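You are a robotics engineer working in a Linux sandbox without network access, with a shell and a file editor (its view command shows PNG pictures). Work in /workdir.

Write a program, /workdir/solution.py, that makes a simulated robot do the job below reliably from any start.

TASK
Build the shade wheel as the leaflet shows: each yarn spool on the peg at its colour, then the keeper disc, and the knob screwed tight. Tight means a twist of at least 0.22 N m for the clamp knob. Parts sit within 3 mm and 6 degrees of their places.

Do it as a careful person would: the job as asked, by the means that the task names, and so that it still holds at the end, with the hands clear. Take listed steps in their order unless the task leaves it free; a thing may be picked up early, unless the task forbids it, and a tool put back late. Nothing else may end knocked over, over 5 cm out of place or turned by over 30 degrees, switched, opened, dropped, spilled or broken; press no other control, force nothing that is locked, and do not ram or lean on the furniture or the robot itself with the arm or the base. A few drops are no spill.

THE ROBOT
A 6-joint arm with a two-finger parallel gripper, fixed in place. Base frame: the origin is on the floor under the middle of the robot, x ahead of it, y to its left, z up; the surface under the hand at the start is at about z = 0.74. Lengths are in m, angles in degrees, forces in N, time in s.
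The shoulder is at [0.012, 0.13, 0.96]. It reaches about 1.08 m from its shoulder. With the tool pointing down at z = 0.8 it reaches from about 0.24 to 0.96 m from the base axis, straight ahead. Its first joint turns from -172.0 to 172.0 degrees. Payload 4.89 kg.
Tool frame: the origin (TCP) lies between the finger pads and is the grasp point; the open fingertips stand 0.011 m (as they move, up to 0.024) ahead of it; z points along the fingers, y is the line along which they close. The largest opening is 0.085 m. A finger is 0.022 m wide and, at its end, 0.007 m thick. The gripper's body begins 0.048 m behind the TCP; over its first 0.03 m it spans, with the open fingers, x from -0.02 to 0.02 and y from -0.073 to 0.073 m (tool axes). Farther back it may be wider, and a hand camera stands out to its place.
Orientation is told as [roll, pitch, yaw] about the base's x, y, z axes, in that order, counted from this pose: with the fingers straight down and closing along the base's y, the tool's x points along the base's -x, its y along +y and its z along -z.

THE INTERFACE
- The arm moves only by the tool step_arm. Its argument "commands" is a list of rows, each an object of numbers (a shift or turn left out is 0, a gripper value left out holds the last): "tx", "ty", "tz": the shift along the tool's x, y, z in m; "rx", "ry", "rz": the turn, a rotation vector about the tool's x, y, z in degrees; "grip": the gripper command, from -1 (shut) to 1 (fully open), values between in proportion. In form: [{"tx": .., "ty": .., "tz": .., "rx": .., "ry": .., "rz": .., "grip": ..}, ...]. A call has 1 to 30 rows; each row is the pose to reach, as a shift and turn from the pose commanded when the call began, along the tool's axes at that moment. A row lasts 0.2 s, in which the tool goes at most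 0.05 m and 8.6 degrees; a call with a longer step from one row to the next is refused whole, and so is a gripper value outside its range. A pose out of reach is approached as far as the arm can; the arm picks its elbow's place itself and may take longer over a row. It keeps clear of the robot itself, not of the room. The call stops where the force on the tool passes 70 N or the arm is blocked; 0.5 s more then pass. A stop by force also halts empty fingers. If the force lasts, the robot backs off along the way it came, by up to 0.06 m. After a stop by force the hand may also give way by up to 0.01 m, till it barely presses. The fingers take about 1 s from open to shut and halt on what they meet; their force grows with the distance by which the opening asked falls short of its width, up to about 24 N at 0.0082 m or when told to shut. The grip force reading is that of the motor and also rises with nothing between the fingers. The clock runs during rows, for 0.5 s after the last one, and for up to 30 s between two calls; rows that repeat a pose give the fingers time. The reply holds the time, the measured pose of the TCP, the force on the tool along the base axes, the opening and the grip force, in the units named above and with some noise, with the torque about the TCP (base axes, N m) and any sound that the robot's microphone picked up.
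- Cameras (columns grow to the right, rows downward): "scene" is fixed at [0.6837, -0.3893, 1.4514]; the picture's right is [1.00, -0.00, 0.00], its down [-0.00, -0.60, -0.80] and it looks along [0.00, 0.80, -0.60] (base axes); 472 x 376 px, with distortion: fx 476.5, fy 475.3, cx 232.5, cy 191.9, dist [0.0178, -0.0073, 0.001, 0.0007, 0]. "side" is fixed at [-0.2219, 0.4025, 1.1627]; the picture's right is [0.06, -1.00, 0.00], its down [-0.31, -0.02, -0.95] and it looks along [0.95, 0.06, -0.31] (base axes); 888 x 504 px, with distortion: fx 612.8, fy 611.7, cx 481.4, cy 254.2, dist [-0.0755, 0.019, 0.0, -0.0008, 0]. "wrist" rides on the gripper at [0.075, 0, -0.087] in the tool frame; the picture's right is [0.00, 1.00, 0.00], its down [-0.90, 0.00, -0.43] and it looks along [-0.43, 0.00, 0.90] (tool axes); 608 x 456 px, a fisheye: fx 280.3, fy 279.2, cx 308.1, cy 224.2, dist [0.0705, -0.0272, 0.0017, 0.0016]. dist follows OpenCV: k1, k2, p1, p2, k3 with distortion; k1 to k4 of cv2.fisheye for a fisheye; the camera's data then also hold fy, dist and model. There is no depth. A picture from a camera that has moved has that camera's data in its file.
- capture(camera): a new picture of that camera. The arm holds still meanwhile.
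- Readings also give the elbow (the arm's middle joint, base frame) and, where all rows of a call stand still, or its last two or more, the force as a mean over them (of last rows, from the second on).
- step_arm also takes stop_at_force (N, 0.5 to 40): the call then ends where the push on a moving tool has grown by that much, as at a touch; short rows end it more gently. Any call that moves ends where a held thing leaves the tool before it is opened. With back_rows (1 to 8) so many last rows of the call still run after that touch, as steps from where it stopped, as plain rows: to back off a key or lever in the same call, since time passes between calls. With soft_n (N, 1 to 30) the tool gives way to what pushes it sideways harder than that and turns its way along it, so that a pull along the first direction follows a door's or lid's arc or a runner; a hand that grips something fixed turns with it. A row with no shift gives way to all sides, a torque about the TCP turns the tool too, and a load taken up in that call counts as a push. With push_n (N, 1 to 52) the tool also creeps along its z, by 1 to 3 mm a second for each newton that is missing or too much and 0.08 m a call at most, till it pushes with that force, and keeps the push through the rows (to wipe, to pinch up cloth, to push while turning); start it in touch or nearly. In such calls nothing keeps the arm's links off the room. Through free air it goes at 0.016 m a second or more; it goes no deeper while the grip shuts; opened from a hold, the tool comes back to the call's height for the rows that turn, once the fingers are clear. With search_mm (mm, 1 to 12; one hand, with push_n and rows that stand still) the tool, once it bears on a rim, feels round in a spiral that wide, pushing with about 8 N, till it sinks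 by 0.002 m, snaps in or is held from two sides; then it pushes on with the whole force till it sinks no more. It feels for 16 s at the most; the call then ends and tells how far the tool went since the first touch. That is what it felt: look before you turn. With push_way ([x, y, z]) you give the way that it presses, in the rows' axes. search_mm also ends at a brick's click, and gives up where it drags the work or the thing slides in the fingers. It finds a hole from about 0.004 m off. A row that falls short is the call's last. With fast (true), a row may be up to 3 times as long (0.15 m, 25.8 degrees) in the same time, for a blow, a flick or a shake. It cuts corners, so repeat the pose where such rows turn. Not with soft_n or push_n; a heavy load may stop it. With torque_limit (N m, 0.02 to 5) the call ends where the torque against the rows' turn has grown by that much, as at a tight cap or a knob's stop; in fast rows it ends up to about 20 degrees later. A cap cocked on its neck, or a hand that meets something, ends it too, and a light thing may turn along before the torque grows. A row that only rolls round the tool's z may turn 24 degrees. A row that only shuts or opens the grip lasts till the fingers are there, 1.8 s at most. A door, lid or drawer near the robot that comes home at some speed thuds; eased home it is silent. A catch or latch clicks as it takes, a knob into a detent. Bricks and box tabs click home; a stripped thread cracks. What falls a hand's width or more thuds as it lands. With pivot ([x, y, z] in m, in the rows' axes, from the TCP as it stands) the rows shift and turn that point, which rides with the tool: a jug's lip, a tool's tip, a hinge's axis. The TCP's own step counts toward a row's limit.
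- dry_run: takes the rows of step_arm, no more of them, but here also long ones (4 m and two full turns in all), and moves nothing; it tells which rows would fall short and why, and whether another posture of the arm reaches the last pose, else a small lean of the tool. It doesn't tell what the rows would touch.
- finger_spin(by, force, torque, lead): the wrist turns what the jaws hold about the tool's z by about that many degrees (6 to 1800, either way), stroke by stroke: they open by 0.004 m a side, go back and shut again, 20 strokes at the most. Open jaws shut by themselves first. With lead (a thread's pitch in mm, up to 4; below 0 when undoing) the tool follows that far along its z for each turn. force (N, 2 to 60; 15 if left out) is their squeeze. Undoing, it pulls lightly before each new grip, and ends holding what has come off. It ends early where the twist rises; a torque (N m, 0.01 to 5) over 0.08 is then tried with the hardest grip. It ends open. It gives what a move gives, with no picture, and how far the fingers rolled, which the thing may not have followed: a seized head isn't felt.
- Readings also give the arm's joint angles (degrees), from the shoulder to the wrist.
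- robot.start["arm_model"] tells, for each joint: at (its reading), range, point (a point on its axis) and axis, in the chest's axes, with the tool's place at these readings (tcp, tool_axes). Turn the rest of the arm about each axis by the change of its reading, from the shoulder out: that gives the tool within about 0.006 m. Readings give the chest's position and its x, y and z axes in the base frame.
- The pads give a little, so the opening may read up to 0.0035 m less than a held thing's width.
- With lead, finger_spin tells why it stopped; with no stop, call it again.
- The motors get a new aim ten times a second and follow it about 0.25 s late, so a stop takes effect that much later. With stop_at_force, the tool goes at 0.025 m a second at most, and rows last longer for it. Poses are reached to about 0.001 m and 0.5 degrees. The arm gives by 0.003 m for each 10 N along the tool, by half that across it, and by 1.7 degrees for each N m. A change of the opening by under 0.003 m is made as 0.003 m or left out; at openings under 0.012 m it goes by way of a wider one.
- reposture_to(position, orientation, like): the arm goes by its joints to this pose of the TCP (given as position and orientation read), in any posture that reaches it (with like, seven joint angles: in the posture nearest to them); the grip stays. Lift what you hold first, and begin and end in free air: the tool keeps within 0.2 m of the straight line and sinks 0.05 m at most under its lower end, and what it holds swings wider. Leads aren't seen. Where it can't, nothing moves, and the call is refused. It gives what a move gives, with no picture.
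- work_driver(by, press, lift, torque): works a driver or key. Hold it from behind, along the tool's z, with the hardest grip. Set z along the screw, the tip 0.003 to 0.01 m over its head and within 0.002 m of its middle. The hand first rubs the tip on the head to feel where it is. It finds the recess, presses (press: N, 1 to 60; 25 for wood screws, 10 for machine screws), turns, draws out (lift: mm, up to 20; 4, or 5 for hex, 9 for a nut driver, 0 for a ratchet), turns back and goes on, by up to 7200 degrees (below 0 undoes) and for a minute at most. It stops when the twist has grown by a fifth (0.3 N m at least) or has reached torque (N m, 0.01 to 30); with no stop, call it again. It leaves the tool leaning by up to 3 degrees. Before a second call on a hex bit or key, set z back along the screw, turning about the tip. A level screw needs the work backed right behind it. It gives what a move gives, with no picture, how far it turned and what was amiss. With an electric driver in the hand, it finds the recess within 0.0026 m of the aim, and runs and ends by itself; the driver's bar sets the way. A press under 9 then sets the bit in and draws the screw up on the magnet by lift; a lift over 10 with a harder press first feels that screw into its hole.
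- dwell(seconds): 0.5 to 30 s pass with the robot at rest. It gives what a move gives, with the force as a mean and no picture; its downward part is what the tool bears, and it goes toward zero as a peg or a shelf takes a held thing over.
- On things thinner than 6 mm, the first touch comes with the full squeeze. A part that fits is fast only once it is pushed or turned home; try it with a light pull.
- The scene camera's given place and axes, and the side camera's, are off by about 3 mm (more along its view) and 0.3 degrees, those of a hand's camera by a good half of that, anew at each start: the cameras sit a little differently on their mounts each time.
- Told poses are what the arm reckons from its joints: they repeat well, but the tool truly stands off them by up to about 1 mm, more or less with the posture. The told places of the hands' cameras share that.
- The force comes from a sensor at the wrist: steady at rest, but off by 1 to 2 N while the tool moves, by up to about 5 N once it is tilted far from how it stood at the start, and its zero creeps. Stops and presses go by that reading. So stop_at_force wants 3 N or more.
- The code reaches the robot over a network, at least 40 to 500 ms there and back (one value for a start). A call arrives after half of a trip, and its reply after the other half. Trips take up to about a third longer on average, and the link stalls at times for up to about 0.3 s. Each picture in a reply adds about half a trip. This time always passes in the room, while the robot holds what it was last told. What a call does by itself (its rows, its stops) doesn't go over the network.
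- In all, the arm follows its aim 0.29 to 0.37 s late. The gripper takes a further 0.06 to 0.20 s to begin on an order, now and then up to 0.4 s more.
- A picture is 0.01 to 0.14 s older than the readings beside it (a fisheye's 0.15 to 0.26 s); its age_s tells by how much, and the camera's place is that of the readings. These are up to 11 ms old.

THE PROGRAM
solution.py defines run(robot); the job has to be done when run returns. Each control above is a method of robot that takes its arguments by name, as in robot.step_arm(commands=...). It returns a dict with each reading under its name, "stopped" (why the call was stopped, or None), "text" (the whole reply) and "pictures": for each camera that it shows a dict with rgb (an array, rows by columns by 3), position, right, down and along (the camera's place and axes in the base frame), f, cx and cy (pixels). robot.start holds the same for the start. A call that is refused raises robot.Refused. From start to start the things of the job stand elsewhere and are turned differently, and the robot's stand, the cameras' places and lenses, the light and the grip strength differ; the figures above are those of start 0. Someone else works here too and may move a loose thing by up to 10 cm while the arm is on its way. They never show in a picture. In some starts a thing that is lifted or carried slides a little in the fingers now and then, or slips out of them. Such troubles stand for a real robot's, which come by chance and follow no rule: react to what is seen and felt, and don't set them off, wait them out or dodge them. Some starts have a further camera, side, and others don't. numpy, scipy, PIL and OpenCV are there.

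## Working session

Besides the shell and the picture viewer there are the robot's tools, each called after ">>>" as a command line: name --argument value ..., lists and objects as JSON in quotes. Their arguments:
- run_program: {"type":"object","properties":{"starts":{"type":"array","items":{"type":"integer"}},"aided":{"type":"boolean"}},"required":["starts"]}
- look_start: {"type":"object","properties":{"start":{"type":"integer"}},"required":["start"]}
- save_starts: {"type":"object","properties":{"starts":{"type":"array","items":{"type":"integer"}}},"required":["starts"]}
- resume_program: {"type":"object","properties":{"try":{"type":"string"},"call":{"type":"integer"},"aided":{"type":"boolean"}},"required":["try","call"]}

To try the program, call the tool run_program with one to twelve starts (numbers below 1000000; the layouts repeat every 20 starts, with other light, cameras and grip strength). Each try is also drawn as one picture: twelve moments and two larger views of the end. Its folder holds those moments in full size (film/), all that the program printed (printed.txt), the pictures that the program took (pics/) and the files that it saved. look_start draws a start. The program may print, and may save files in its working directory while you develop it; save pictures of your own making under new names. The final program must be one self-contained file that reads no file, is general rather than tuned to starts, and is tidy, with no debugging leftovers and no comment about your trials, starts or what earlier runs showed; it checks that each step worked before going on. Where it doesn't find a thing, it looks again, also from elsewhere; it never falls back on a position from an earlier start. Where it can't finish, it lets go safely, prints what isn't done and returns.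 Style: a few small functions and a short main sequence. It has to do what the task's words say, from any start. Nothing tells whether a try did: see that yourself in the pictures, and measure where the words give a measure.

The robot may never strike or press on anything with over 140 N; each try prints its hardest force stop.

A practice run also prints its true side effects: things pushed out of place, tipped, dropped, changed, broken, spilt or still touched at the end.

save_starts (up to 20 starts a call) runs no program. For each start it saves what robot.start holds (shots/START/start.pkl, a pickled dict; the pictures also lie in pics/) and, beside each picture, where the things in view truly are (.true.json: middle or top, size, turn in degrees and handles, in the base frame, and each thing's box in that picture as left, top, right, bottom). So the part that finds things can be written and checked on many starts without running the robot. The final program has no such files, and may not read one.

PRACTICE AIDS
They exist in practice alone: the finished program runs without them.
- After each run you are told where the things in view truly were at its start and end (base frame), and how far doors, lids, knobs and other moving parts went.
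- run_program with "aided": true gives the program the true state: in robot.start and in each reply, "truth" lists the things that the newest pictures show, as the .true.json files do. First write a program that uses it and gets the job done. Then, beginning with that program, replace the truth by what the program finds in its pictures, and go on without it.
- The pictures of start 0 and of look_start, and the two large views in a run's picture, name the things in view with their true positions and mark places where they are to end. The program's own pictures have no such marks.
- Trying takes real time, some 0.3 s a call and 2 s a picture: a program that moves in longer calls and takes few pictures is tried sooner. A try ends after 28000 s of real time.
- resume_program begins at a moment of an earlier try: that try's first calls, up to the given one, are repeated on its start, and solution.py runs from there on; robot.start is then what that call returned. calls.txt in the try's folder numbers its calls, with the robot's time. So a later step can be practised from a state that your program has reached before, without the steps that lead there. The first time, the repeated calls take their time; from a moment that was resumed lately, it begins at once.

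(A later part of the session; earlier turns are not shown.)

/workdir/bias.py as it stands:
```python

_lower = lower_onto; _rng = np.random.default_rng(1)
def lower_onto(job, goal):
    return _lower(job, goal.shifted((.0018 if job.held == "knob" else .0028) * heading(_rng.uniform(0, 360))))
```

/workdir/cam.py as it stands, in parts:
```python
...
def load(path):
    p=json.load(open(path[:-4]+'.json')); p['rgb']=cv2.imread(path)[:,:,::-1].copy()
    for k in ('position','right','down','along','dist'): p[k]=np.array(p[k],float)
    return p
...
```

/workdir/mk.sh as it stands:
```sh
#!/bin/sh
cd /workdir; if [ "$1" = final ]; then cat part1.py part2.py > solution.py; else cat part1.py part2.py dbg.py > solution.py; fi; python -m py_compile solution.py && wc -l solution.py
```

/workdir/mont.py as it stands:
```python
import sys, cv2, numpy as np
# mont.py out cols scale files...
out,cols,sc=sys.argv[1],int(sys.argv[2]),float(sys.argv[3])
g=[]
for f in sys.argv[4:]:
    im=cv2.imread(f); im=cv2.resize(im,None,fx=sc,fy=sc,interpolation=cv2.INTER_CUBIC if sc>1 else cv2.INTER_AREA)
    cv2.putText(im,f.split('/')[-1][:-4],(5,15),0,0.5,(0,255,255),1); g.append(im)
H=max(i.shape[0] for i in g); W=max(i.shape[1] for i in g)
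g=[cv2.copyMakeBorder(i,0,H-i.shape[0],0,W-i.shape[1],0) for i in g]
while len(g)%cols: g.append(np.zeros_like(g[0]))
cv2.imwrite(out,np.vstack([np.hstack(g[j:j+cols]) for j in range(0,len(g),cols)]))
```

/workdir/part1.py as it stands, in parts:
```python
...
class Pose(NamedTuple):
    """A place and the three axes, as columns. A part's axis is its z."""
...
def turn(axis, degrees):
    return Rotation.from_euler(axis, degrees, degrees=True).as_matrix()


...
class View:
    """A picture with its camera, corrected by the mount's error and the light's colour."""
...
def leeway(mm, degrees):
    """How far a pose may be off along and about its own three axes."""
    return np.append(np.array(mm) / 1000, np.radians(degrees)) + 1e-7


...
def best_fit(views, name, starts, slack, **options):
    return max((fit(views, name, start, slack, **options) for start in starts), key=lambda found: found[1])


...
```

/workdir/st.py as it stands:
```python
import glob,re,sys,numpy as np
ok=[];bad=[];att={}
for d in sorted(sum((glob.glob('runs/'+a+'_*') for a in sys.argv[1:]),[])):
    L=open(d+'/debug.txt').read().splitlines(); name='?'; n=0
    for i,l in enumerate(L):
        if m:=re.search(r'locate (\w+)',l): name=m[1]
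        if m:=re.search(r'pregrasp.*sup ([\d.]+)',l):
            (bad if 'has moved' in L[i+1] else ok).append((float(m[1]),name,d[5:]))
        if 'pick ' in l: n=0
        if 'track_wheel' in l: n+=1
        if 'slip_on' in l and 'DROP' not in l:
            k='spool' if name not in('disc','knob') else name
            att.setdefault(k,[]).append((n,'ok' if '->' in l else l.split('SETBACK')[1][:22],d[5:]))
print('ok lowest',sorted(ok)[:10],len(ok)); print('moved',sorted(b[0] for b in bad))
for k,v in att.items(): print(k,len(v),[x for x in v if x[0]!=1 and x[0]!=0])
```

>>> resume_program --try "021_start202" --call 100

```text
start 202: the program ran to its end; ended at 353 s after 112 calls; force stops 0; side effects: none; picture: runs/023_start202/film.png
truly, at the start (base frame, m): wheel base middle [0.662, 0.4, 0.803], turned -45.0 degrees; red yarn spool middle [0.443, 0.45, 0.771], turned 135.0 degrees; orange yarn spool middle [0.791, 0.057, 0.771], turned 112.0 degrees; yellow yarn spool middle [0.614, 0.719, 0.762], turned -123.0 degrees; green yarn spool middle [0.519, 0.23, 0.762], turned 59.0 degrees; teal yarn spool middle [0.36, 0.552, 0.771], turned 21.0 degrees; blue yarn spool middle [0.604, 0.59, 0.771], turned -118.0 degrees; purple yarn spool middle [0.752, 0.247, 0.771], turned -88.0 degrees; pink yarn spool middle [0.413, 0.594, 0.771], turned 140.0 degrees; brown yarn spool middle [0.506, 0.479, 0.771], turned 116.0 degrees; keeper disc middle [0.893, 0.19, 0.76], turned -159.0 degrees; clamp knob middle [0.835, 0.319, 0.762], turned 135.0 degrees; tie-dyed t-shirt middle [0.234, 0.724, 0.772], its own corners (two of the hem, then the upper outer ends) [[0.174, 0.777, 0.741], [0.231, 0.732, 0.741], [0.199, 0.62, 0.741], [0.249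, 0.817, 0.741]], the middle of its top edge [0.277, 0.649, 0.745], 21% lying open
truly, at the end (base frame, m): wheel base middle [0.662, 0.4, 0.803], turned -45.0 degrees; red yarn spool middle [0.612, 0.351, 0.795], turned 72.0 degrees; orange yarn spool middle [0.655, 0.33, 0.795], turned 103.0 degrees; yellow yarn spool middle [0.702, 0.342, 0.795], turned -121.0 degrees; green yarn spool middle [0.519, 0.23, 0.762], turned 59.0 degrees; teal yarn spool middle [0.36, 0.552, 0.771], turned 21.0 degrees; blue yarn spool middle [0.604, 0.59, 0.771], turned -118.0 degrees; purple yarn spool middle [0.752, 0.247, 0.771], turned -88.0 degrees; pink yarn spool middle [0.413, 0.594, 0.771], turned 140.0 degrees; brown yarn spool middle [0.506, 0.479, 0.771], turned 116.0 degrees; keeper disc middle [0.893, 0.19, 0.76], turned -159.0 degrees; clamp knob middle [0.835, 0.319, 0.762], turned 135.0 degrees; yarn board middle [0.641, 0.379, 0.744], turned -45.0 degrees; shade wheel leaflet middle [0.831, 0.569, 0.873], turned -45.0 degrees
yellow done
```

```bash
cd /workdir && grep -v "survey\|measure yel\|call " runs/023_start202/debug.txt | cut -c1-150 | head -12; cat part1.py part2.py dbg.py bias.py > solution.py
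```

```text
  track_wheel -> True P([662.2, 399.9, 773.7] t0.0@69 x@-134.8) sup 0.86
 find_wheel -> None P([662.2, 399.9, 773.7] t0.0@69 x@-134.8) mount [ 0.9 -0.6  1.1] [-0.18  0.31  0.04] white [0.06 0.12]
 measure_leaflet -> (P([761.9, 500.8, 746.3] t29.9@45 x@45.5), 0.479) 
  locate yellow -> P([688.9, 776.2, 762.3] t0.0@0 x@-8.2) 
   plan_grasp yellow -> (P([677.9, 775.9, 773.3] t45.0@2 x@-178.2), P([0.0, 0.0, 15.5] t45.0@180 x@180.0)) 
    pregrasp [ 0.4 -0.8  0.3] sup 0.82
  pick yellow -> False 
  plan_rest -> P([471.4, 398.0, 782.6] t45.0@10 x@-170.0) 
  measure_hold -> True hold [-0.6 -0.3 15.6] tilt [-41.5   0.1] sup 0.80
  plan_rest -> P([470.6, 398.1, 781.9] t46.4@10 x@-170.1) 
  locate yellow -> P([481.5, 399.4, 771.6] t0.0@0 x@52.8) 
   plan_grasp yellow -> (P([481.5, 399.4, 785.1] t0.0@0 x@-137.2), P([0.0, 0.0, 13.5] t0.0@0 x@180.0)) 
```

>>> run_program --starts '[214,205]'

```text
start 214: the program ran to its end; ended at 805 s after 400 calls; force stops 0; side effects: none; picture: runs/024_start214/film.png
truly, at the start (base frame, m): wheel base middle [0.621, 0.412, 0.803], turned 44.0 degrees; red yarn spool middle [0.42, 0.421, 0.771], turned 111.0 degrees; orange yarn spool middle [0.723, 0.145, 0.771], turned -171.0 degrees; yellow yarn spool middle [0.515, 0.663, 0.771], turned 68.0 degrees; green yarn spool middle [0.658, 0.173, 0.771], turned 26.0 degrees; teal yarn spool middle [0.337, 0.46, 0.771], turned -15.0 degrees; blue yarn spool middle [0.59, 0.605, 0.771], turned 155.0 degrees; purple yarn spool middle [0.768, 0.252, 0.771], turned 135.0 degrees; pink yarn spool middle [0.475, 0.587, 0.771], turned -140.0 degrees; brown yarn spool middle [0.506, 0.513, 0.771], turned 135.0 degrees; keeper disc middle [0.911, 0.2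, 0.76], turned -133.0 degrees; clamp knob middle [0.841, 0.363, 0.762], turned -41.0 degrees; yarn board middle [0.641, 0.379, 0.744], turned -45.0 degrees
truly, at the end (base frame, m): wheel base middle [0.62, 0.411, 0.803], turned 44.0 degrees; red yarn spool middle [0.668, 0.361, 0.795], turned 98.0 degrees; orange yarn spool middle [0.69, 0.403, 0.795], turned -126.0 degrees; yellow yarn spool middle [0.678, 0.451, 0.795], turned 108.0 degrees; green yarn spool middle [0.639, 0.478, 0.795], turned -9.0 degrees; teal yarn spool middle [0.591, 0.475, 0.795], turned -51.0 degrees; blue yarn spool middle [0.557, 0.442, 0.795], turned 140.0 degrees; purple yarn spool middle [0.552, 0.393, 0.795], turned -176.0 degrees; pink yarn spool middle [0.579, 0.354, 0.795], turned -80.0 degrees; brown yarn spool middle [0.624, 0.342, 0.795], turned 20.0 degrees; keeper disc middle [0.62, 0.411, 0.83], turned -123.0 degrees; clamp knob middle [0.62, 0.411, 0.855], turned -53.0 degrees; yarn board middle [0.64, 0.378, 0.744], turned -45.0 degrees; shade wheel leaflet middle [0.831, 0.569, 0.873], turned -45.0 degrees
red: it has moved
The shade wheel is built and its knob is tight.

start 205: the program ran to its end; ended at 836 s after 402 calls; force stops 0; side effects: none; picture: runs/024_start205/film.png
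truly, at the start (base frame, m): wheel base middle [0.626, 0.436, 0.803], turned -45.0 degrees; red yarn spool middle [0.357, 0.445, 0.771], turned -78.0 degrees; orange yarn spool middle [0.651, 0.112, 0.766], turned -26.0 degrees; yellow yarn spool middle [0.444, 0.709, 0.771], turned -68.0 degrees; green yarn spool middle [0.495, 0.233, 0.762], turned -87.0 degrees; teal yarn spool middle [0.257, 0.567, 0.771], turned 98.0 degrees; blue yarn spool middle [0.525, 0.646, 0.771], turned -99.0 degrees; purple yarn spool middle [0.721, 0.252, 0.771], turned -174.0 degrees; pink yarn spool middle [0.385, 0.597, 0.771], turned 45.0 degrees; brown yarn spool middle [0.481, 0.501, 0.771], turned 83.0 degrees; keeper disc middle [0.874, 0.229, 0.76], turned -60.0 degrees; clamp knob middle [0.787, 0.388, 0.762], turned -127.0 degrees; yarn board middle [0.605, 0.414, 0.744], turned -45.0 degrees
truly, at the end (base frame, m): wheel base middle [0.627, 0.436, 0.803], turned -45.0 degrees; red yarn spool middle [0.577, 0.387, 0.795], turned -146.0 degrees; orange yarn spool middle [0.621, 0.366, 0.795], turned -47.0 degrees; yellow yarn spool middle [0.667, 0.379, 0.795], turned -96.0 degrees; green yarn spool middle [0.694, 0.418, 0.795], turned -66.0 degrees; teal yarn spool middle [0.69, 0.466, 0.795], turned 107.0 degrees; blue yarn spool middle [0.656, 0.499, 0.795], turned -176.0 degrees; purple yarn spool middle [0.608, 0.503, 0.795], turned -177.0 degrees; pink yarn spool middle [0.569, 0.476, 0.795], turned 10.0 degrees; brown yarn spool middle [0.557, 0.43, 0.795], turned 166.0 degrees; keeper disc middle [0.627, 0.436, 0.83], turned -45.0 degrees; clamp knob middle [0.627, 0.436, 0.855], turned -141.0 degrees; yarn board middle [0.605, 0.414, 0.744], turned -45.0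 degrees; shade wheel leaflet middle [0.798, 0.609, 0.873], turned -46.0 degrees
disc: the fingers missed it
The shade wheel is built and its knob is tight.
```

```bash
cd /workdir && python st.py 024; for s in 214 205; do grep -c "spiral\|felt\|sank\|sink" runs/024_start$s/debug.txt; done; grep -c search_mm runs/024_*/lag.txt; sed -n '/pick knob/,/start_thread/p' runs/024_start214/debug.txt | cut -c1-260;  sed -n '/pick orange/,/put_on orange/p' runs/024_start205/debug.txt | cut -c1-260
```

```text
ok lowest [(0.86, 'green', '024_start205'), (0.89, 'disc', '024_start214'), (0.9, 'disc', '024_start205'), (0.9, 'disc', '024_start205'), (0.92, 'teal', '024_start214'), (0.93, 'knob', '024_start214'), (0.93, 'pink', '024_start205'), (0.93, 'pink', '024_start214'), (0.95, 'blue', '024_start205'), (0.95, 'knob', '024_start205')] 23
moved [0.0]
spool 18 []
disc 2 []
knob 2 []
10
11
runs/024_start205/lag.txt:11
runs/024_start214/lag.txt:11
  pick knob -> True 
   measure_hold -> True hold [-0.4  0.4 15.1] tilt [0.5 0. ] sup 0.75
   track_wheel -> True P([620.3, 411.7, 773.8] t0.0@-21 x@-46.1) sup 0.53
    call 587.2 [0.6202, 0.4095, 0.8924] [-0.3, 0.2, 34.0] [-0.2, -0.1, 0.3] [0.01, -0.03, 0.02] 0.0356 23.7 None 
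    call 590.0 [0.6203, 0.4103, 0.8843] [0.1, 0.6, 34.0] [0.7, 2.6, -0.9] [0.11, -0.02, 0.02] 0.0356 24.0 TOUCH 
    call 591.0 [0.6206, 0.4104, 0.8836] [0.1, 0.5, 34.0] [0.4, 1.9, 1.4] [0.2, 0.03, 0.02] 0.0356 23.9 None 
    call 608.7 [0.6194, 0.4107, 0.8781] [-0.3, 0.9, 34.1] [5.7, 4.3, 0.4] [-0.1, -0.09, -0.02] 0.0356 23.8 None 
  slip_on -> None 
    call 613.4 [0.62, 0.4114, 0.8776] [-0.2, 0.9, -103.7] [7.4, 4.6, 6.3] [0.01, -0.04, 0.06] 0.0356 23.7 None 
  start_thread -> None 
  pick orange -> True 
   measure_hold -> True hold [-0.8  0.1 14.4] tilt [-0.5  0.2] sup 0.81
   track_wheel -> True P([626.5, 435.6, 774.2] t0.0@-28 x@-135.0) sup 0.79
    call 134.8 [0.6225, 0.3646, 0.853] [0.0, -0.2, -5.0] [0.3, -0.3, 0.2] [0.04, 0.05, 0.0] 0.0352 34.5 None 
    call 137.7 [0.6218, 0.3647, 0.8458] [0.6, -0.7, -5.0] [0.5, -0.1, 0.9] [0.0, 0.04, 0.0] 0.0352 34.9 TOUCH 
    call 144.7 [0.6205, 0.3658, 0.8097] [0.5, -0.5, -4.9] [0.2, -0.1, 0.9] [-0.02, 0.03, 0.0] 0.0352 34.5 stopped in row 1: it sank and bears again, or is held from two sides; the commanded pose is now the measured one 
  slip_on -> None 
   track_wheel -> True P([626.4, 435.8, 774.2] t0.0@-41 x@-135.0) sup 0.79
      measure orange (P([621.1, 366.5, 795.8] t0.0@23 x@0.0), 0.986)
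  locate orange -> P([621.1, 366.5, 795.8] t0.0@0 x@22.6) 
 put_on orange -> None 
```

```bash
cd /workdir && ./mk.sh final; awk 'length>120' solution.py; grep -nE "open\(|truth|debug|DEBUG|pickle|_lower" solution.py; sed -n '/^def behind_leaflet/,/^def track_wheel/p;/^def find_wheel/,/^def can_rest/p' solution.py | head -75; md5sum solution.py; cp solution.py final_v2.py
```

```text
944 solution.py
def behind_leaflet(job, points):
    """How far the points lie behind the line of the leaflet's foot; below 0 in front of it."""
    return (points - job.leaflet.p) @ heading(bearing(job.leaflet.z)) if job.leaflet else -np.inf


def travel(job, goal):
    """Draws back to the carrying height and crosses over to the goal, passing in front of the leaflet."""
    arm = job.arm
    if arm.tool.p[2] < CARRY_Z - 0.003:
        arm.move(drawn_back(arm.tool), pace=0.02)
    for end in (arm.tool, goal):
        if (depth := behind_leaflet(job, end.p)) > 0:
            arm.move(end.shifted(-depth * heading(bearing(job.leaflet.z))))
    arm.move(goal)


def vantage(job, point, height, aside=0.0, yaw=0.0, roll=0.0):
    """A pose within reach and in front of the leaflet from which the hand camera sees the point."""
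    facing = turn("z", azimuth(point))
    distance = max(np.hypot(*(point - SHOULDER)[:2]) - 0.04, 0.38)
    for back in np.arange(0, distance - 0.37, 0.01):
        lean = min(10 + np.degrees(back / (height - TABLE_Z + 0.1)), 40)
        axes = facing @ turn("y", -lean) @ turn("x", roll) @ turn("z", yaw) @ DOWN
        pose = Pose(SHOULDER * [1, 1, 0] + facing @ [distance - back, aside, height], axes)
        if reachable(pose) and behind_leaflet(job, pose.p) < 0:
            break
    return pose


def look_at(job, point, height, **stance):
    travel(job, vantage(job, point, height, **stance))
    return job.look()


def track_wheel(job, views):
def find_wheel(job):
    """Finds the wheel; measures the hand camera's mount on its rim, and the light's colour on its bare face."""
    hint = spot_wheel([View(job.arm.robot.capture(camera="scene")["pictures"]["scene"])])
    for place in ([hint.p] if hint else []) + [SHOULDER + 0.65 * heading(a) for a in (0, 40, 80, -40, -80)]:
        view = look_at(job, place, CARRY_Z + 0.14)
        wheel = spot_wheel([view])
        if wheel is None:
            continue
        views = [view] + [look_at(job, wheel.p, CARRY_Z, yaw=yaw) for yaw in (-80, 80)]
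        views += [look_at(job, wheel.p, CARRY_Z + 0.03, aside=-0.003 * roll, roll=roll) for roll in (30, -30)]
        pictures = [view.picture for view in views]
        white = job.white if job.seated else face_white(pictures[-1], wheel)
        mount, job.wheel = calibrate(pictures, wheel, white)
        if track_wheel(job, [View(picture, mount, white) for picture in pictures]):
            job.mount, job.white = mount, white
            return
    raise Setback("the wheel is not to be seen")


def can_rest(job, point):
dc4a9f8c5b4ef30d62228478907ec142  solution.py
```

>>> run_program --starts '[310,311,312,313,314,315,316,317,318,319]'

```text
start 310: the program ran to its end; ended at 812 s after 439 calls; force stops 0; side effects: none; picture: runs/025_start310/film.png
truly, at the start (base frame, m): wheel base middle [0.52, 0.471, 0.803], turned -45.0 degrees; red yarn spool middle [0.194, 0.456, 0.762], turned -51.0 degrees; orange yarn spool middle [0.601, 0.204, 0.771], turned 89.0 degrees; yellow yarn spool middle [0.323, 0.739, 0.771], turned 163.0 degrees; green yarn spool middle [0.432, 0.228, 0.757], turned 134.0 degrees; teal yarn spool middle [0.151, 0.612, 0.771], turned 81.0 degrees; blue yarn spool middle [0.426, 0.672, 0.771], turned -172.0 degrees; purple yarn spool middle [0.612, 0.309, 0.771], turned 53.0 degrees; pink yarn spool middle [0.281, 0.672, 0.771], turned 75.0 degrees; brown yarn spool middle [0.383, 0.554, 0.771], turned -121.0 degrees; keeper disc middle [0.762, 0.238, 0.76], turned 42.0 degrees; clamp knob middle [0.685, 0.419, 0.762], turned 132.0 degrees; yarn board middle [0.499, 0.45, 0.744], turned -45.0 degrees
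truly, at the end (base frame, m): wheel base middle [0.52, 0.471, 0.803], turned -45.0 degrees; red yarn spool middle [0.471, 0.422, 0.795], turned -15.0 degrees; orange yarn spool middle [0.514, 0.401, 0.795], turned 58.0 degrees; yellow yarn spool middle [0.561, 0.413, 0.795], turned 123.0 degrees; green yarn spool middle [0.587, 0.453, 0.795], turned -61.0 degrees; teal yarn spool middle [0.584, 0.5, 0.795], turned 82.0 degrees; blue yarn spool middle [0.55, 0.534, 0.795], turned -112.0 degrees; purple yarn spool middle [0.502, 0.539, 0.795], turned 37.0 degrees; pink yarn spool middle [0.463, 0.511, 0.795], turned 54.0 degrees; brown yarn spool middle [0.451, 0.465, 0.795], turned -139.0 degrees; keeper disc middle [0.52, 0.471, 0.83], turned 67.0 degrees; clamp knob middle [0.52, 0.471, 0.855], turned 128.0 degrees; yarn board middle [0.499, 0.45, 0.744], turned -45.0 degrees; shade wheel leaflet middle [0.689, 0.64, 0.873], turned -45.0 degrees
green: stopped in row 3: the force on the tool changed by as much as was asked; the commanded pose now lies on the row's line, as far along as the tool got
green: stopped in row 3: the force on the tool changed by as much as was asked; the commanded pose now lies on the row's line, as far along as the tool got
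The shade wheel is built and its knob is tight.

start 311: the program ran to its end; ended at 780 s after 398 calls; force stops 0; side effects: none; picture: runs/025_start311/film.png
truly, at the start (base frame, m): wheel base middle [0.556, 0.436, 0.803], turned -45.0 degrees; red yarn spool middle [0.33, 0.52, 0.771], turned -43.0 degrees; orange yarn spool middle [0.684, 0.138, 0.771], turned -113.0 degrees; yellow yarn spool middle [0.351, 0.723, 0.771], turned -117.0 degrees; green yarn spool middle [0.5, 0.237, 0.771], turned 32.0 degrees; teal yarn spool middle [0.24, 0.557, 0.771], turned 167.0 degrees; blue yarn spool middle [0.458, 0.649, 0.771], turned 28.0 degrees; purple yarn spool middle [0.66, 0.272, 0.771], turned -78.0 degrees; pink yarn spool middle [0.268, 0.622, 0.771], turned -105.0 degrees; brown yarn spool middle [0.395, 0.506, 0.771], turned 40.0 degrees; keeper disc middle [0.796, 0.228, 0.76], turned 147.0 degrees; clamp knob middle [0.723, 0.337, 0.762], turned -160.0 degrees; yarn board middle [0.535, 0.414, 0.744], turned -45.0 degrees
truly, at the end (base frame, m): wheel base middle [0.556, 0.436, 0.803], turned -45.0 degrees; red yarn spool middle [0.506, 0.386, 0.795], turned -91.0 degrees; orange yarn spool middle [0.549, 0.366, 0.795], turned -129.0 degrees; yellow yarn spool middle [0.595, 0.379, 0.795], turned -151.0 degrees; green yarn spool middle [0.623, 0.417, 0.795], turned 49.0 degrees; teal yarn spool middle [0.619, 0.465, 0.795], turned 178.0 degrees; blue yarn spool middle [0.585, 0.5, 0.795], turned -53.0 degrees; purple yarn spool middle [0.538, 0.503, 0.795], turned -89.0 degrees; pink yarn spool middle [0.498, 0.476, 0.795], turned -120.0 degrees; brown yarn spool middle [0.486, 0.429, 0.795], turned 81.0 degrees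; keeper disc middle [0.555, 0.436, 0.83], turned 174.0 degrees; clamp knob middle [0.556, 0.436, 0.855], turned -169.0 degrees; yarn board middle [0.535, 0.414, 0.744], turned -45.0 degrees; shade wheel leaflet middle [0.733, 0.604, 0.873], turned -46.0 degrees
yellow: it has moved
The shade wheel is built and its knob is tight.

start 312: the program ran to its end; ended at 1005 s after 470 calls; force stops 0; side effects: none; picture: runs/025_start312/film.png
truly, at the start (base frame, m): wheel base middle [0.614, 0.418, 0.803], turned -135.0 degrees; red yarn spool middle [0.4, 0.512, 0.771], turned -44.0 degrees; orange yarn spool middle [0.756, 0.17, 0.771], turned -71.0 degrees; yellow yarn spool middle [0.556, 0.819, 0.757], turned 143.0 degrees; green yarn spool middle [0.655, 0.221, 0.771], turned 163.0 degrees; teal yarn spool middle [0.329, 0.629, 0.771], turned -6.0 degrees; blue yarn spool middle [0.59, 0.675, 0.771], turned -143.0 degrees; purple yarn spool middle [0.768, 0.322, 0.771], turned 135.0 degrees; pink yarn spool middle [0.384, 0.668, 0.771], turned -88.0 degrees; brown yarn spool middle [0.527, 0.583, 0.771], turned -103.0 degrees; keeper disc middle [0.876, 0.258, 0.76], turned -16.0 degrees; clamp knob middle [0.812, 0.38, 0.762], turned 80.0 degrees; tie-dyed t-shirt middle [0.234, 0.795, 0.772], its own corners (two of the hem, then the upper outer ends) [[0.174, 0.848, 0.741], [0.231, 0.802, 0.741], [0.199, 0.691, 0.741], [0.249, 0.888, 0.741]], the middle of its top edge [0.277, 0.719, 0.745], 21% lying open
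truly, at the end (base frame, m): wheel base middle [0.604, 0.423, 0.803], turned -135.0 degrees; red yarn spool middle [0.554, 0.472, 0.795], turned -58.0 degrees; orange yarn spool middle [0.534, 0.429, 0.795], turned -33.0 degrees; yellow yarn spool middle [0.547, 0.382, 0.795], turned 66.0 degrees; green yarn spool middle [0.586, 0.355, 0.795], turned 131.0 degrees; teal yarn spool middle [0.633, 0.359, 0.795], turned -48.0 degrees; blue yarn spool middle [0.667, 0.393, 0.795], turned -161.0 degrees; purple yarn spool middle [0.671, 0.441, 0.795], turned -174.0 degrees; pink yarn spool middle [0.645, 0.48, 0.795], turned -40.0 degrees; brown yarn spool middle [0.598, 0.493, 0.795], turned -153.0 degrees; keeper disc middle [0.604, 0.423, 0.83], turned 13.0 degrees; clamp knob middle [0.604, 0.423, 0.855], turned 68.0 degrees; yarn board middle [0.631, 0.455, 0.744], turned -45.0 degrees; shade wheel leaflet middle [0.831, 0.64, 0.873], turned -45.0 degrees
yellow: it has moved
The shade wheel is built and its knob is tight.

start 313: the program ran to its end; ended at 729 s after 385 calls; force stops 0; side effects: none; picture: runs/025_start313/film.png
truly, at the start (base frame, m): wheel base middle [0.626, 0.365, 0.803], turned -45.0 degrees; red yarn spool middle [0.378, 0.484, 0.771], turned 61.0 degrees; orange yarn spool middle [0.694, 0.134, 0.771], turned -175.0 degrees; yellow yarn spool middle [0.432, 0.695, 0.771], turned -68.0 degrees; green yarn spool middle [0.6, 0.159, 0.771], turned -84.0 degrees; teal yarn spool middle [0.248, 0.476, 0.771], turned -75.0 degrees; blue yarn spool middle [0.532, 0.513, 0.771], turned -116.0 degrees; purple yarn spool middle [0.733, 0.216, 0.771], turned 135.0 degrees; pink yarn spool middle [0.347, 0.579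, 0.771], turned 95.0 degrees; brown yarn spool middle [0.461, 0.475, 0.771], turned -34.0 degrees; keeper disc middle [0.838, 0.146, 0.76], turned -125.0 degrees; clamp knob middle [0.815, 0.32, 0.762], turned -37.0 degrees; yarn board middle [0.605, 0.344, 0.744], turned -45.0 degrees
truly, at the end (base frame, m): wheel base middle [0.626, 0.365, 0.803], turned -45.0 degrees; red yarn spool middle [0.577, 0.316, 0.795], turned -14.0 degrees; orange yarn spool middle [0.62, 0.296, 0.795], turned 164.0 degrees; yellow yarn spool middle [0.666, 0.307, 0.795], turned -99.0 degrees; green yarn spool middle [0.693, 0.346, 0.795], turned -58.0 degrees; teal yarn spool middle [0.69, 0.394, 0.795], turned -60.0 degrees; blue yarn spool middle [0.656, 0.429, 0.795], turned 170.0 degrees; purple yarn spool middle [0.608, 0.432, 0.795], turned 136.0 degrees; pink yarn spool middle [0.569, 0.405, 0.795], turned 58.0 degrees; brown yarn spool middle [0.557, 0.358, 0.795], turned 6.0 degrees; keeper disc middle [0.627, 0.366, 0.83], turned -102.0 degrees; clamp knob middle [0.626, 0.365, 0.855], turned -47.0 degrees; yarn board middle [0.605, 0.344, 0.744], turned -45.0 degrees; shade wheel leaflet middle [0.816, 0.532, 0.873], turned -45.0 degrees
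The shade wheel is built and its knob is tight.

start 314: the program ran to its end; ended at 791 s after 385 calls; force stops 0; side effects: none; picture: runs/025_start314/film.png
truly, at the start (base frame, m): wheel base middle [0.621, 0.412, 0.803], turned 44.0 degrees; red yarn spool middle [0.42, 0.421, 0.771], turned 111.0 degrees; orange yarn spool middle [0.723, 0.145, 0.771], turned -171.0 degrees; yellow yarn spool middle [0.515, 0.663, 0.771], turned 68.0 degrees; green yarn spool middle [0.658, 0.173, 0.771], turned 26.0 degrees; teal yarn spool middle [0.337, 0.46, 0.771], turned -15.0 degrees; blue yarn spool middle [0.59, 0.605, 0.771], turned 155.0 degrees; purple yarn spool middle [0.768, 0.252, 0.771], turned 135.0 degrees; pink yarn spool middle [0.475, 0.587, 0.771], turned -140.0 degrees; brown yarn spool middle [0.506, 0.513, 0.771], turned 135.0 degrees; keeper disc middle [0.911, 0.2, 0.76], turned -133.0 degrees; clamp knob middle [0.841, 0.363, 0.762], turned -41.0 degrees; tie-dyed t-shirt middle [0.234, 0.724, 0.772], its own corners (two of the hem, then the upper outer ends) [[0.174, 0.777, 0.741], [0.231, 0.732, 0.741], [0.199, 0.62, 0.741], [0.249, 0.817, 0.741]], the middle of its top edge [0.277, 0.649, 0.745], 21% lying open
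truly, at the end (base frame, m): wheel base middle [0.621, 0.411, 0.803], turned 44.0 degrees; red yarn spool middle [0.669, 0.361, 0.795], turned 74.0 degrees; orange yarn spool middle [0.69, 0.403, 0.795], turned -132.0 degrees; yellow yarn spool middle [0.679, 0.45, 0.795], turned 109.0 degrees; green yarn spool middle [0.64, 0.479, 0.795], turned -4.0 degrees; teal yarn spool middle [0.593, 0.476, 0.795], turned -47.0 degrees; blue yarn spool middle [0.558, 0.442, 0.795], turned 144.0 degrees; purple yarn spool middle [0.553, 0.394, 0.795], turned -175.0 degrees; pink yarn spool middle [0.58, 0.354, 0.795], turned -78.0 degrees; brown yarn spool middle [0.625, 0.341, 0.795], turned 21.0 degrees; keeper disc middle [0.621, 0.412, 0.83], turned -113.0 degrees; clamp knob middle [0.621, 0.411, 0.855], turned -55.0 degrees; yarn board middle [0.641, 0.379, 0.744], turned -45.0 degrees; shade wheel leaflet middle [0.831, 0.569, 0.873], turned -45.0 degrees
The shade wheel is built and its knob is tight.

start 315: the program ran to its end; ended at 821 s after 386 calls; force stops 0; side effects: none; picture: runs/025_start315/film.png
truly, at the start (base frame, m): wheel base middle [0.586, -0.222, 0.803], turned -90.0 degrees; red yarn spool middle [0.528, 0.035, 0.771], turned -48.0 degrees; orange yarn spool middle [0.426, -0.44, 0.762], turned 146.0 degrees; yellow yarn spool middle [0.693, 0.171, 0.771], turned -55.0 degrees; green yarn spool middle [0.531, -0.365, 0.771], turned 90.0 degrees; teal yarn spool middle [0.476, 0.143, 0.771], turned -91.0 degrees; blue yarn spool middle [0.755, 0.03, 0.771], turned -91.0 degrees; purple yarn spool middle [0.606, -0.372, 0.771], turned -160.0 degrees; pink yarn spool middle [0.614, 0.121, 0.771], turned 67.0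 degrees; brown yarn spool middle [0.653, 0.03, 0.771], turned -113.0 degrees; keeper disc middle [0.671, -0.485, 0.76], turned 90.0 degrees; clamp knob middle [0.716, -0.365, 0.762], turned 90.0 degrees; tie-dyed t-shirt middle [0.577, 0.347, 0.772], its own corners (two of the hem, then the upper outer ends) [[0.573, 0.426, 0.741], [0.581, 0.354, 0.741], [0.479, 0.298, 0.741], [0.654, 0.402, 0.741]], the middle of its top edge [0.554, 0.263, 0.745], 21% lying open; yarn board middle [0.621, -0.185, 0.744], turned -90.0 degrees
truly, at the end (base frame, m): wheel base middle [0.586, -0.222, 0.803], turned -90.0 degrees; red yarn spool middle [0.516, -0.222, 0.795], turned -112.0 degrees; orange yarn spool middle [0.533, -0.266, 0.795], turned 151.0 degrees; yellow yarn spool middle [0.574, -0.291, 0.795], turned -114.0 degrees; green yarn spool middle [0.621, -0.282, 0.795], turned 44.0 degrees; teal yarn spool middle [0.652, -0.245, 0.795], turned -68.0 degrees; blue yarn spool middle [0.652, -0.197, 0.795], turned -166.0 degrees; purple yarn spool middle [0.62, -0.161, 0.795], turned -125.0 degrees; pink yarn spool middle [0.574, -0.152, 0.795], turned 32.0 degrees; brown yarn spool middle [0.532, -0.177, 0.795], turned -63.0 degrees; keeper disc middle [0.586, -0.222, 0.83], turned 112.0 degrees; clamp knob middle [0.586, -0.222, 0.855], turned 76.0 degrees; yarn board middle [0.621, -0.185, 0.744], turned -90.0 degrees; shade wheel leaflet middle [0.89, -0.185, 0.873], turned -90.0 degrees
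The shade wheel is built and its knob is tight.

start 316: the program ran to its end; ended at 797 s after 395 calls; force stops 0; side effects: none; picture: runs/025_start316/film.png
truly, at the start (base frame, m): wheel base middle [0.651, -0.085, 0.803], turned -90.0 degrees; red yarn spool middle [0.469, 0.132, 0.771], turned -128.0 degrees; orange yarn spool middle [0.557, -0.34, 0.771], turned -124.0 degrees; yellow yarn spool middle [0.757, 0.274, 0.771], turned -69.0 degrees; green yarn spool middle [0.48, -0.166, 0.771], turned -130.0 degrees; teal yarn spool middle [0.49, 0.273, 0.771], turned -111.0 degrees; blue yarn spool middle [0.734, 0.067, 0.771], turned -143.0 degrees; purple yarn spool middle [0.577, -0.262, 0.771], turned 163.0 degrees; pink yarn spool middle [0.6, 0.238, 0.771], turned 136.0 degrees; brown yarn spool middle [0.631, 0.133, 0.771], turned -175.0 degrees; keeper disc middle [0.671, -0.385, 0.76], turned 90.0 degrees; clamp knob middle [0.748, -0.233, 0.762], turned 127.0 degrees; yarn board middle [0.621, -0.085, 0.744], turned -90.0 degrees; shade wheel leaflet middle [0.892, -0.08, 0.873], turned -90.0 degrees
truly, at the end (base frame, m): wheel base middle [0.651, -0.084, 0.803], turned -90.0 degrees; red yarn spool middle [0.581, -0.084, 0.795], turned 149.0 degrees; orange yarn spool middle [0.597, -0.129, 0.795], turned -137.0 degrees; yellow yarn spool middle [0.638, -0.153, 0.795], turned -96.0 degrees; green yarn spool middle [0.686, -0.145, 0.795], turned -109.0 degrees; teal yarn spool middle [0.717, -0.108, 0.795], turned -101.0 degrees; blue yarn spool middle [0.717, -0.06, 0.795], turned 143.0 degrees; purple yarn spool middle [0.686, -0.024, 0.795], turned 162.0 degrees; pink yarn spool middle [0.639, -0.015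, 0.795], turned 93.0 degrees; brown yarn spool middle [0.597, -0.04, 0.795], turned -134.0 degrees; keeper disc middle [0.652, -0.084, 0.83], turned 102.0 degrees; clamp knob middle [0.651, -0.084, 0.855], turned 119.0 degrees; yarn board middle [0.621, -0.085, 0.744], turned -90.0 degrees; shade wheel leaflet middle [0.892, -0.08, 0.873], turned -90.0 degrees
The shade wheel is built and its knob is tight.

start 317: the program ran to its end; ended at 920 s after 500 calls; force stops 0; side effects: none; picture: runs/025_start317/film.png
truly, at the start (base frame, m): wheel base middle [0.733, 0.4, 0.803], turned -45.0 degrees; red yarn spool middle [0.45, 0.433, 0.771], turned -171.0 degrees; orange yarn spool middle [0.799, 0.134, 0.771], turned -147.0 degrees; yellow yarn spool middle [0.578, 0.618, 0.771], turned -134.0 degrees; green yarn spool middle [0.682, 0.228, 0.771], turned -138.0 degrees; teal yarn spool middle [0.329, 0.469, 0.757], turned -42.0 degrees; blue yarn spool middle [0.646, 0.591, 0.771], turned 107.0 degrees; purple yarn spool middle [0.829, 0.283, 0.771], turned -36.0 degrees; pink yarn spool middle [0.47, 0.578, 0.771], turned 118.0 degrees; brown yarn spool middle [0.601, 0.492, 0.771], turned 9.0 degrees; keeper disc middle [0.959, 0.202, 0.76], turned 135.0 degrees; clamp knob middle [0.935, 0.342, 0.762], turned -135.0 degrees; tie-dyed t-shirt middle [0.304, 0.724, 0.772], its own corners (two of the hem, then the upper outer ends) [[0.245, 0.777, 0.741], [0.302, 0.732, 0.741], [0.269, 0.62, 0.741], [0.32, 0.817, 0.741]], the middle of its top edge [0.347, 0.649, 0.745], 21% lying open
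truly, at the end (base frame, m): wheel base middle [0.733, 0.4, 0.803], turned -45.0 degrees; red yarn spool middle [0.684, 0.351, 0.795], turned 125.0 degrees; orange yarn spool middle [0.726, 0.331, 0.795], turned -159.0 degrees; yellow yarn spool middle [0.773, 0.343, 0.795], turned -157.0 degrees; green yarn spool middle [0.8, 0.382, 0.795], turned -118.0 degrees; teal yarn spool middle [0.797, 0.43, 0.795], turned 118.0 degrees; blue yarn spool middle [0.762, 0.464, 0.795], turned 39.0 degrees; purple yarn spool middle [0.714, 0.468, 0.795], turned 14.0 degrees; pink yarn spool middle [0.675, 0.441, 0.795], turned 84.0 degrees; brown yarn spool middle [0.663, 0.394, 0.795], turned 66.0 degrees; keeper disc middle [0.733, 0.4, 0.83], turned 148.0 degrees; clamp knob middle [0.733, 0.4, 0.855], turned -137.0 degrees; yarn board middle [0.711, 0.379, 0.744], turned -45.0 degrees; shade wheel leaflet middle [0.903, 0.576, 0.873], turned -45.0 degrees
brown: it has moved
disc: stopped in row 7: the held thing left the tool; the commanded pose is now the measured one
disc: stopped in row 7: the held thing left the tool; the commanded pose is now the measured one
The shade wheel is built and its knob is tight.

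start 318: the program ran to its end; ended at 931 s after 466 calls; force stops 0; side effects: none; picture: runs/025_start318/film.png
truly, at the start (base frame, m): wheel base middle [0.672, 0.477, 0.803], turned -46.0 degrees; red yarn spool middle [0.328, 0.411, 0.762], turned -163.0 degrees; orange yarn spool middle [0.788, 0.175, 0.771], turned -156.0 degrees; yellow yarn spool middle [0.452, 0.766, 0.771], turned 30.0 degrees; green yarn spool middle [0.629, 0.169, 0.757], turned 141.0 degrees; teal yarn spool middle [0.293, 0.611, 0.771], turned -33.0 degrees; blue yarn spool middle [0.57, 0.648, 0.771], turned 135.0 degrees; purple yarn spool middle [0.768, 0.322, 0.771], turned 135.0 degrees; pink yarn spool middle [0.388, 0.699, 0.771], turned 16.0 degrees; brown yarn spool middle [0.458, 0.58, 0.771], turned 0.0 degrees; keeper disc middle [0.888, 0.273, 0.76], turned 135.0 degrees; clamp knob middle [0.837, 0.425, 0.762], turned 173.0 degrees; yarn board middle [0.641, 0.45, 0.744], turned -45.0 degrees
truly, at the end (base frame, m): wheel base middle [0.672, 0.477, 0.803], turned -47.0 degrees; red yarn spool middle [0.621, 0.43, 0.795], turned 125.0 degrees; orange yarn spool middle [0.664, 0.408, 0.795], turned -177.0 degrees; yellow yarn spool middle [0.711, 0.419, 0.795], turned 1.0 degrees; green yarn spool middle [0.739, 0.457, 0.795], turned -67.0 degrees; teal yarn spool middle [0.736, 0.505, 0.795], turned -23.0 degrees; blue yarn spool middle [0.703, 0.54, 0.795], turned 59.0 degrees; purple yarn spool middle [0.655, 0.545, 0.795], turned 128.0 degrees; pink yarn spool middle [0.616, 0.519, 0.795], turned -24.0 degrees; brown yarn spool middle [0.602, 0.473, 0.795], turned 42.0 degrees; keeper disc middle [0.672, 0.477, 0.83], turned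 147.0 degrees; clamp knob middle [0.672, 0.477, 0.855], turned 167.0 degrees; yarn board middle [0.641, 0.45, 0.744], turned -45.0 degrees; shade wheel leaflet middle [0.831, 0.64, 0.873], turned -45.0 degrees
pink: stopped in row 7: the held thing left the tool; the commanded pose is now the measured one
The shade wheel is built and its knob is tight.

start 319: the program ran to its end; ended at 722 s after 386 calls; force stops 0; side effects: none; picture: runs/025_start319/film.png
truly, at the start (base frame, m): wheel base middle [0.614, 0.394, 0.803], turned 124.0 degrees; red yarn spool middle [0.408, 0.45, 0.771], turned 14.0 degrees; orange yarn spool middle [0.74, 0.11, 0.771], turned -90.0 degrees; yellow yarn spool middle [0.439, 0.685, 0.771], turned 3.0 degrees; green yarn spool middle [0.665, 0.148, 0.771], turned 160.0 degrees; teal yarn spool middle [0.345, 0.535, 0.771], turned -37.0 degrees; blue yarn spool middle [0.582, 0.61, 0.771], turned -14.0 degrees; purple yarn spool middle [0.742, 0.259, 0.771], turned -105.0 degrees; pink yarn spool middle [0.369, 0.643, 0.771], turned 44.0 degrees; brown yarn spool middle [0.503, 0.512, 0.771], turned 135.0 degrees; keeper disc middle [0.886, 0.202, 0.76], turned 135.0 degrees; clamp knob middle [0.821, 0.342, 0.762], turned -8.0 degrees; tie-dyed t-shirt middle [0.234, 0.724, 0.772], its own corners (two of the hem, then the upper outer ends) [[0.174, 0.777, 0.741], [0.231, 0.732, 0.741], [0.199, 0.62, 0.741], [0.249, 0.817, 0.741]], the middle of its top edge [0.277, 0.649, 0.745], 21% lying open
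truly, at the end (base frame, m): wheel base middle [0.614, 0.394, 0.803], turned 124.0 degrees; red yarn spool middle [0.672, 0.433, 0.795], turned 56.0 degrees; orange yarn spool middle [0.633, 0.461, 0.795], turned -119.0 degrees; yellow yarn spool middle [0.586, 0.459, 0.795], turned -30.0 degrees; green yarn spool middle [0.551, 0.426, 0.795], turned 180.0 degrees; teal yarn spool middle [0.546, 0.377, 0.795], turned -21.0 degrees; blue yarn spool middle [0.572, 0.338, 0.795], turned 55.0 degrees; purple yarn spool middle [0.618, 0.324, 0.795], turned -118.0 degrees; pink yarn spool middle [0.663, 0.343, 0.795], turned -12.0 degrees; brown yarn spool middle [0.684, 0.386, 0.795], turned 129.0 degrees; keeper disc middle [0.614, 0.394, 0.83], turned 146.0 degrees; clamp knob middle [0.614, 0.394, 0.855], turned -17.0 degrees; yarn board middle [0.637, 0.378, 0.744], turned -45.0 degrees; shade wheel leaflet middle [0.84, 0.573, 0.873], turned -45.0 degrees
The shade wheel is built and its knob is tight.
```

```bash
cd /workdir; python - <<'E'
import cam,glob,numpy as np
for r,lo,hi in (('025_start312',16,36),('025_start310',24,48)):
    fs=sorted(glob.glob(f'runs/{r}/pics/*_wrist.png'))[lo:hi]
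    print(r,' '.join(f"{f[-13:-10]}:{np.round(cam.load(f)['position']*100).astype(int).tolist()}".replace(' ','') for f in fs))
E
```

```text
025_start312 081:[62,19,98] 087:[68,15,94] 095:[50,36,100] 107:[48,30,99] 110:[41,38,99] 115:[53,67,98] 118:[44,74,98] 124:[48,72,89] 131:[52,39,98] 142:[42,37,98] 145:[34,44,98] 151:[43,56,94] 157:[43,37,98] 160:[34,44,98] 166:[41,54,93] 173:[86,41,100] 183:[71,33,98] 186:[65,43,98] 193:[74,48,93] 201:[88,21,92]
025_start310 129:[50,37,100] 140:[50,29,99] 144:[43,37,99] 148:[35,11,98] 151:[29,21,98] 157:[38,18,93] 164:[27,51,100] 174:[32,33,98] 177:[23,39,98] 183:[29,51,94] 191:[10,38,92] 198:[10,38,92] 207:[33,34,98] 210:[23,40,98] 216:[26,39,94] 222:[54,40,100] 233:[52,33,99] 237:[45,41,99] 241:[19,48,98] 244:[8,49,98] 249:[14,54,94] 256:[58,43,100] 267:[53,37,99] 270:[45,45,99]
```

```bash
cd /workdir && a=runs/025_start312/pics; b=runs/025_start310/pics; python mont.py v/m.png 3 0.62 $a/124_wrist.png $a/151_wrist.png $a/166_wrist.png $b/157_wrist.png $b/183_wrist.png $b/210_wrist.png
```

```text
(no output)
```

View /workdir/v/m.png

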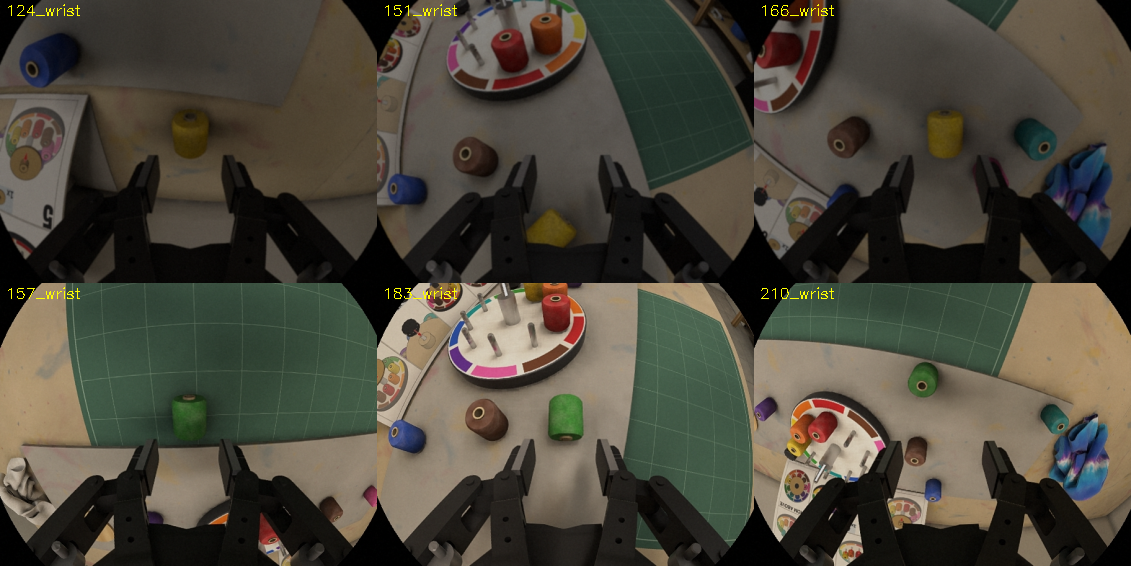

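```bash
cd /workdir && python - <<'E'
import cam,glob,numpy as np,json
exec(open('part1.py').read())
calls=[l.split() for l in open('runs/025_start310/calls.txt')]
caps=[i for i,c in enumerate(calls) if c[-1]=='capture']
fs=sorted(glob.glob('runs/025_start310/pics/*.png')); fs=[f for f in fs if not f.split('/')[-1].startswith('000')]
m={int(f.split('/')[-1][:3]):i for f,i in zip(fs,caps)}
print(' '.join(f"{c[0]}:{c[1]}{c[-1][0]}" for c in calls[m[157]:m[207]+1]), {k:calls[m[k]][0] for k in (157,164,183,191,198,207)})
for k in (110,131,142,145,151,160,166,173):
    v=View(cam.load(f'runs/025_start312/pics/{k:03d}_wrist.png'))
    p,s=best_fit([v],'wheel',[Pose(np.array([x,y,.7735]),turn('z',135)) for x,y in((.614,.418),(.604,.423))],leeway([5,5,0],[0,0,3])); print(k,p.p.round(3)[:2],round(s,2),end=' | ')
E
```

```text
131:203.5c 132:207.1s 133:208.5s 134:210.6s 135:213.5s 136:214.5d 137:214.6c 138:215.8s 139:217.5s 140:219.9s 141:221.9s 142:223.2s 143:225.3s 144:228.7s 145:229.7d 146:229.8c 147:231.2s 148:232.3d 149:232.3c 150:238.1s 151:239.1s 152:241.2s 153:242.2d 154:242.3c 155:245.9s 156:247.5s 157:250.2s 158:255.0s 159:255.9s 160:257.0d 161:257.1c 162:258.2s 163:260.5s 164:261.6s 165:263.8s 166:264.8s 167:265.8d 168:265.9c 169:267.0s 170:269.3s 171:270.4s 172:272.6s 173:274.7s 174:277.6s 175:278.7d 176:278.8c {157: '131', 164: '137', 183: '154', 191: '161', 198: '168', 207: '176'}
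110 [0.612 0.415] 0.81 | 131 [0.616 0.415] 0.45 | 142 [0.613 0.415] 0.8 | 145 [0.613 0.415] 0.82 | 151 [0.617 0.416] 0.43 | 160 [0.613 0.415] 0.84 | 166 [0.615 0.415] 0.34 | 173 [0.616 0.417] 0.45 | 
```

```bash
cd /workdir; cat > solution.py <<'E'
def run(robot):
    s = robot.start
    print({k: v for k, v in s.items() if k in ("position", "orientation", "ft_force", "moment", "grip_width", "joint angles", "elbow", "stopped")})
    for c in ("scene", "wrist"):
        robot.capture(camera=c)
E
```

```text
(no output)
```

>>> resume_program --try "025_start310" --call 164

```text
start 310: the program ran to its end; ended at 262 s after 2 calls; force stops 0; side effects: wheel green is still touched; picture: runs/026_start310/film.png
truly, at the start (base frame, m): wheel base middle [0.52, 0.471, 0.803], turned -45.0 degrees; red yarn spool middle [0.194, 0.456, 0.762], turned -51.0 degrees; orange yarn spool middle [0.601, 0.204, 0.771], turned 89.0 degrees; yellow yarn spool middle [0.323, 0.739, 0.771], turned 163.0 degrees; green yarn spool middle [0.432, 0.228, 0.757], turned 134.0 degrees; teal yarn spool middle [0.151, 0.612, 0.771], turned 81.0 degrees; blue yarn spool middle [0.426, 0.672, 0.771], turned -172.0 degrees; purple yarn spool middle [0.612, 0.309, 0.771], turned 53.0 degrees; pink yarn spool middle [0.281, 0.672, 0.771], turned 75.0 degrees; brown yarn spool middle [0.383, 0.554, 0.771], turned -121.0 degrees; keeper disc middle [0.762, 0.238, 0.76], turned 42.0 degrees; clamp knob middle [0.685, 0.419, 0.762], turned 132.0 degrees; yarn board middle [0.499, 0.45, 0.744], turned -45.0 degrees
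truly, at the end (base frame, m): wheel base middle [0.52, 0.471, 0.803], turned -45.0 degrees; red yarn spool middle [0.471, 0.421, 0.795], turned -15.0 degrees; orange yarn spool middle [0.514, 0.401, 0.795], turned 58.0 degrees; yellow yarn spool middle [0.561, 0.413, 0.795], turned 124.0 degrees; green yarn spool middle [0.305, 0.459, 0.773], turned -26.0 degrees; teal yarn spool middle [0.151, 0.612, 0.771], turned 81.0 degrees; blue yarn spool middle [0.426, 0.672, 0.771], turned -172.0 degrees; purple yarn spool middle [0.612, 0.309, 0.771], turned 53.0 degrees; pink yarn spool middle [0.281, 0.672, 0.771], turned 75.0 degrees; brown yarn spool middle [0.383, 0.554, 0.771], turned -121.0 degrees; keeper disc middle [0.762, 0.238, 0.76], turned 42.0 degrees; clamp knob middle [0.685, 0.419, 0.762], turned 132.0 degrees; yarn board middle [0.499, 0.45, 0.744], turned -45.0 degrees; tie-dyed t-shirt middle [0.092, 0.795, 0.772], its own corners (two of the hem, then the upper outer ends) [[0.033, 0.848, 0.741], [0.09, 0.802, 0.741], [0.057, 0.691, 0.741], [0.108, 0.888, 0.741]], the middle of its top edge [0.135, 0.719, 0.745], 21% lying open; shade wheel leaflet middle [0.689, 0.64, 0.873], turned -45.0 degrees
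{'stopped': "stopped in row 3: the force on the tool changed by as much as was asked; the commanded pose now lies on the row's line, as far along as the tool got", 'position': [0.3003, 0.4574, 0.8181], 'orientation': [0.0, -46.3, 20.0], 'ft_force': [1.0, 0.2, 4.7], 'moment': [-0.03, -0.19, -0.12], 'grip_width': 0.0348, 'joint angles': [59.8, 34.7, 0.0, 136.2, 209.8, 117.6, 29.9], 'elbow': [0.1758, 0.2131, 1.3091]}
```

```bash
cd /workdir && cp final_v2.py solution.py; python - <<'E'
import cam,glob,numpy as np
exec(open('part1.py').read())
for f in sorted(glob.glob('runs/025_start312/pics/*_wrist.png')):
    k=int(f.split('/')[-1][:3])
    if k<173: continue
    v=View(cam.load(f))
    p,s=best_fit([v],'wheel',[Pose(np.array([x,y,.7735]),turn('z',135)) for x,y in((.614,.418),(.604,.423))],leeway([5,5,0],[0,0,3])); print(k,np.round(v.camera.p*100).astype(int).tolist(),p.p.round(3)[:2],round(s,2))
    if p.p[0]<.607 and s>.5: break
E
```

```text
173 [86, 41, 100] [0.616 0.417] 0.45
183 [71, 33, 98] [0.612 0.416] 0.45
186 [65, 43, 98] [0.612 0.416] 0.5
193 [74, 48, 93] [0.614 0.415] 0.27
201 [88, 21, 92] [0.608 0.419] 0.43
211 [71, 33, 98] [0.602 0.422] 0.42
214 [65, 43, 98] [0.602 0.421] 0.48
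219 [72, 42, 94] [0.602 0.422] 0.29
226 [56, 30, 100] [0.605 0.42 ] 0.66
```

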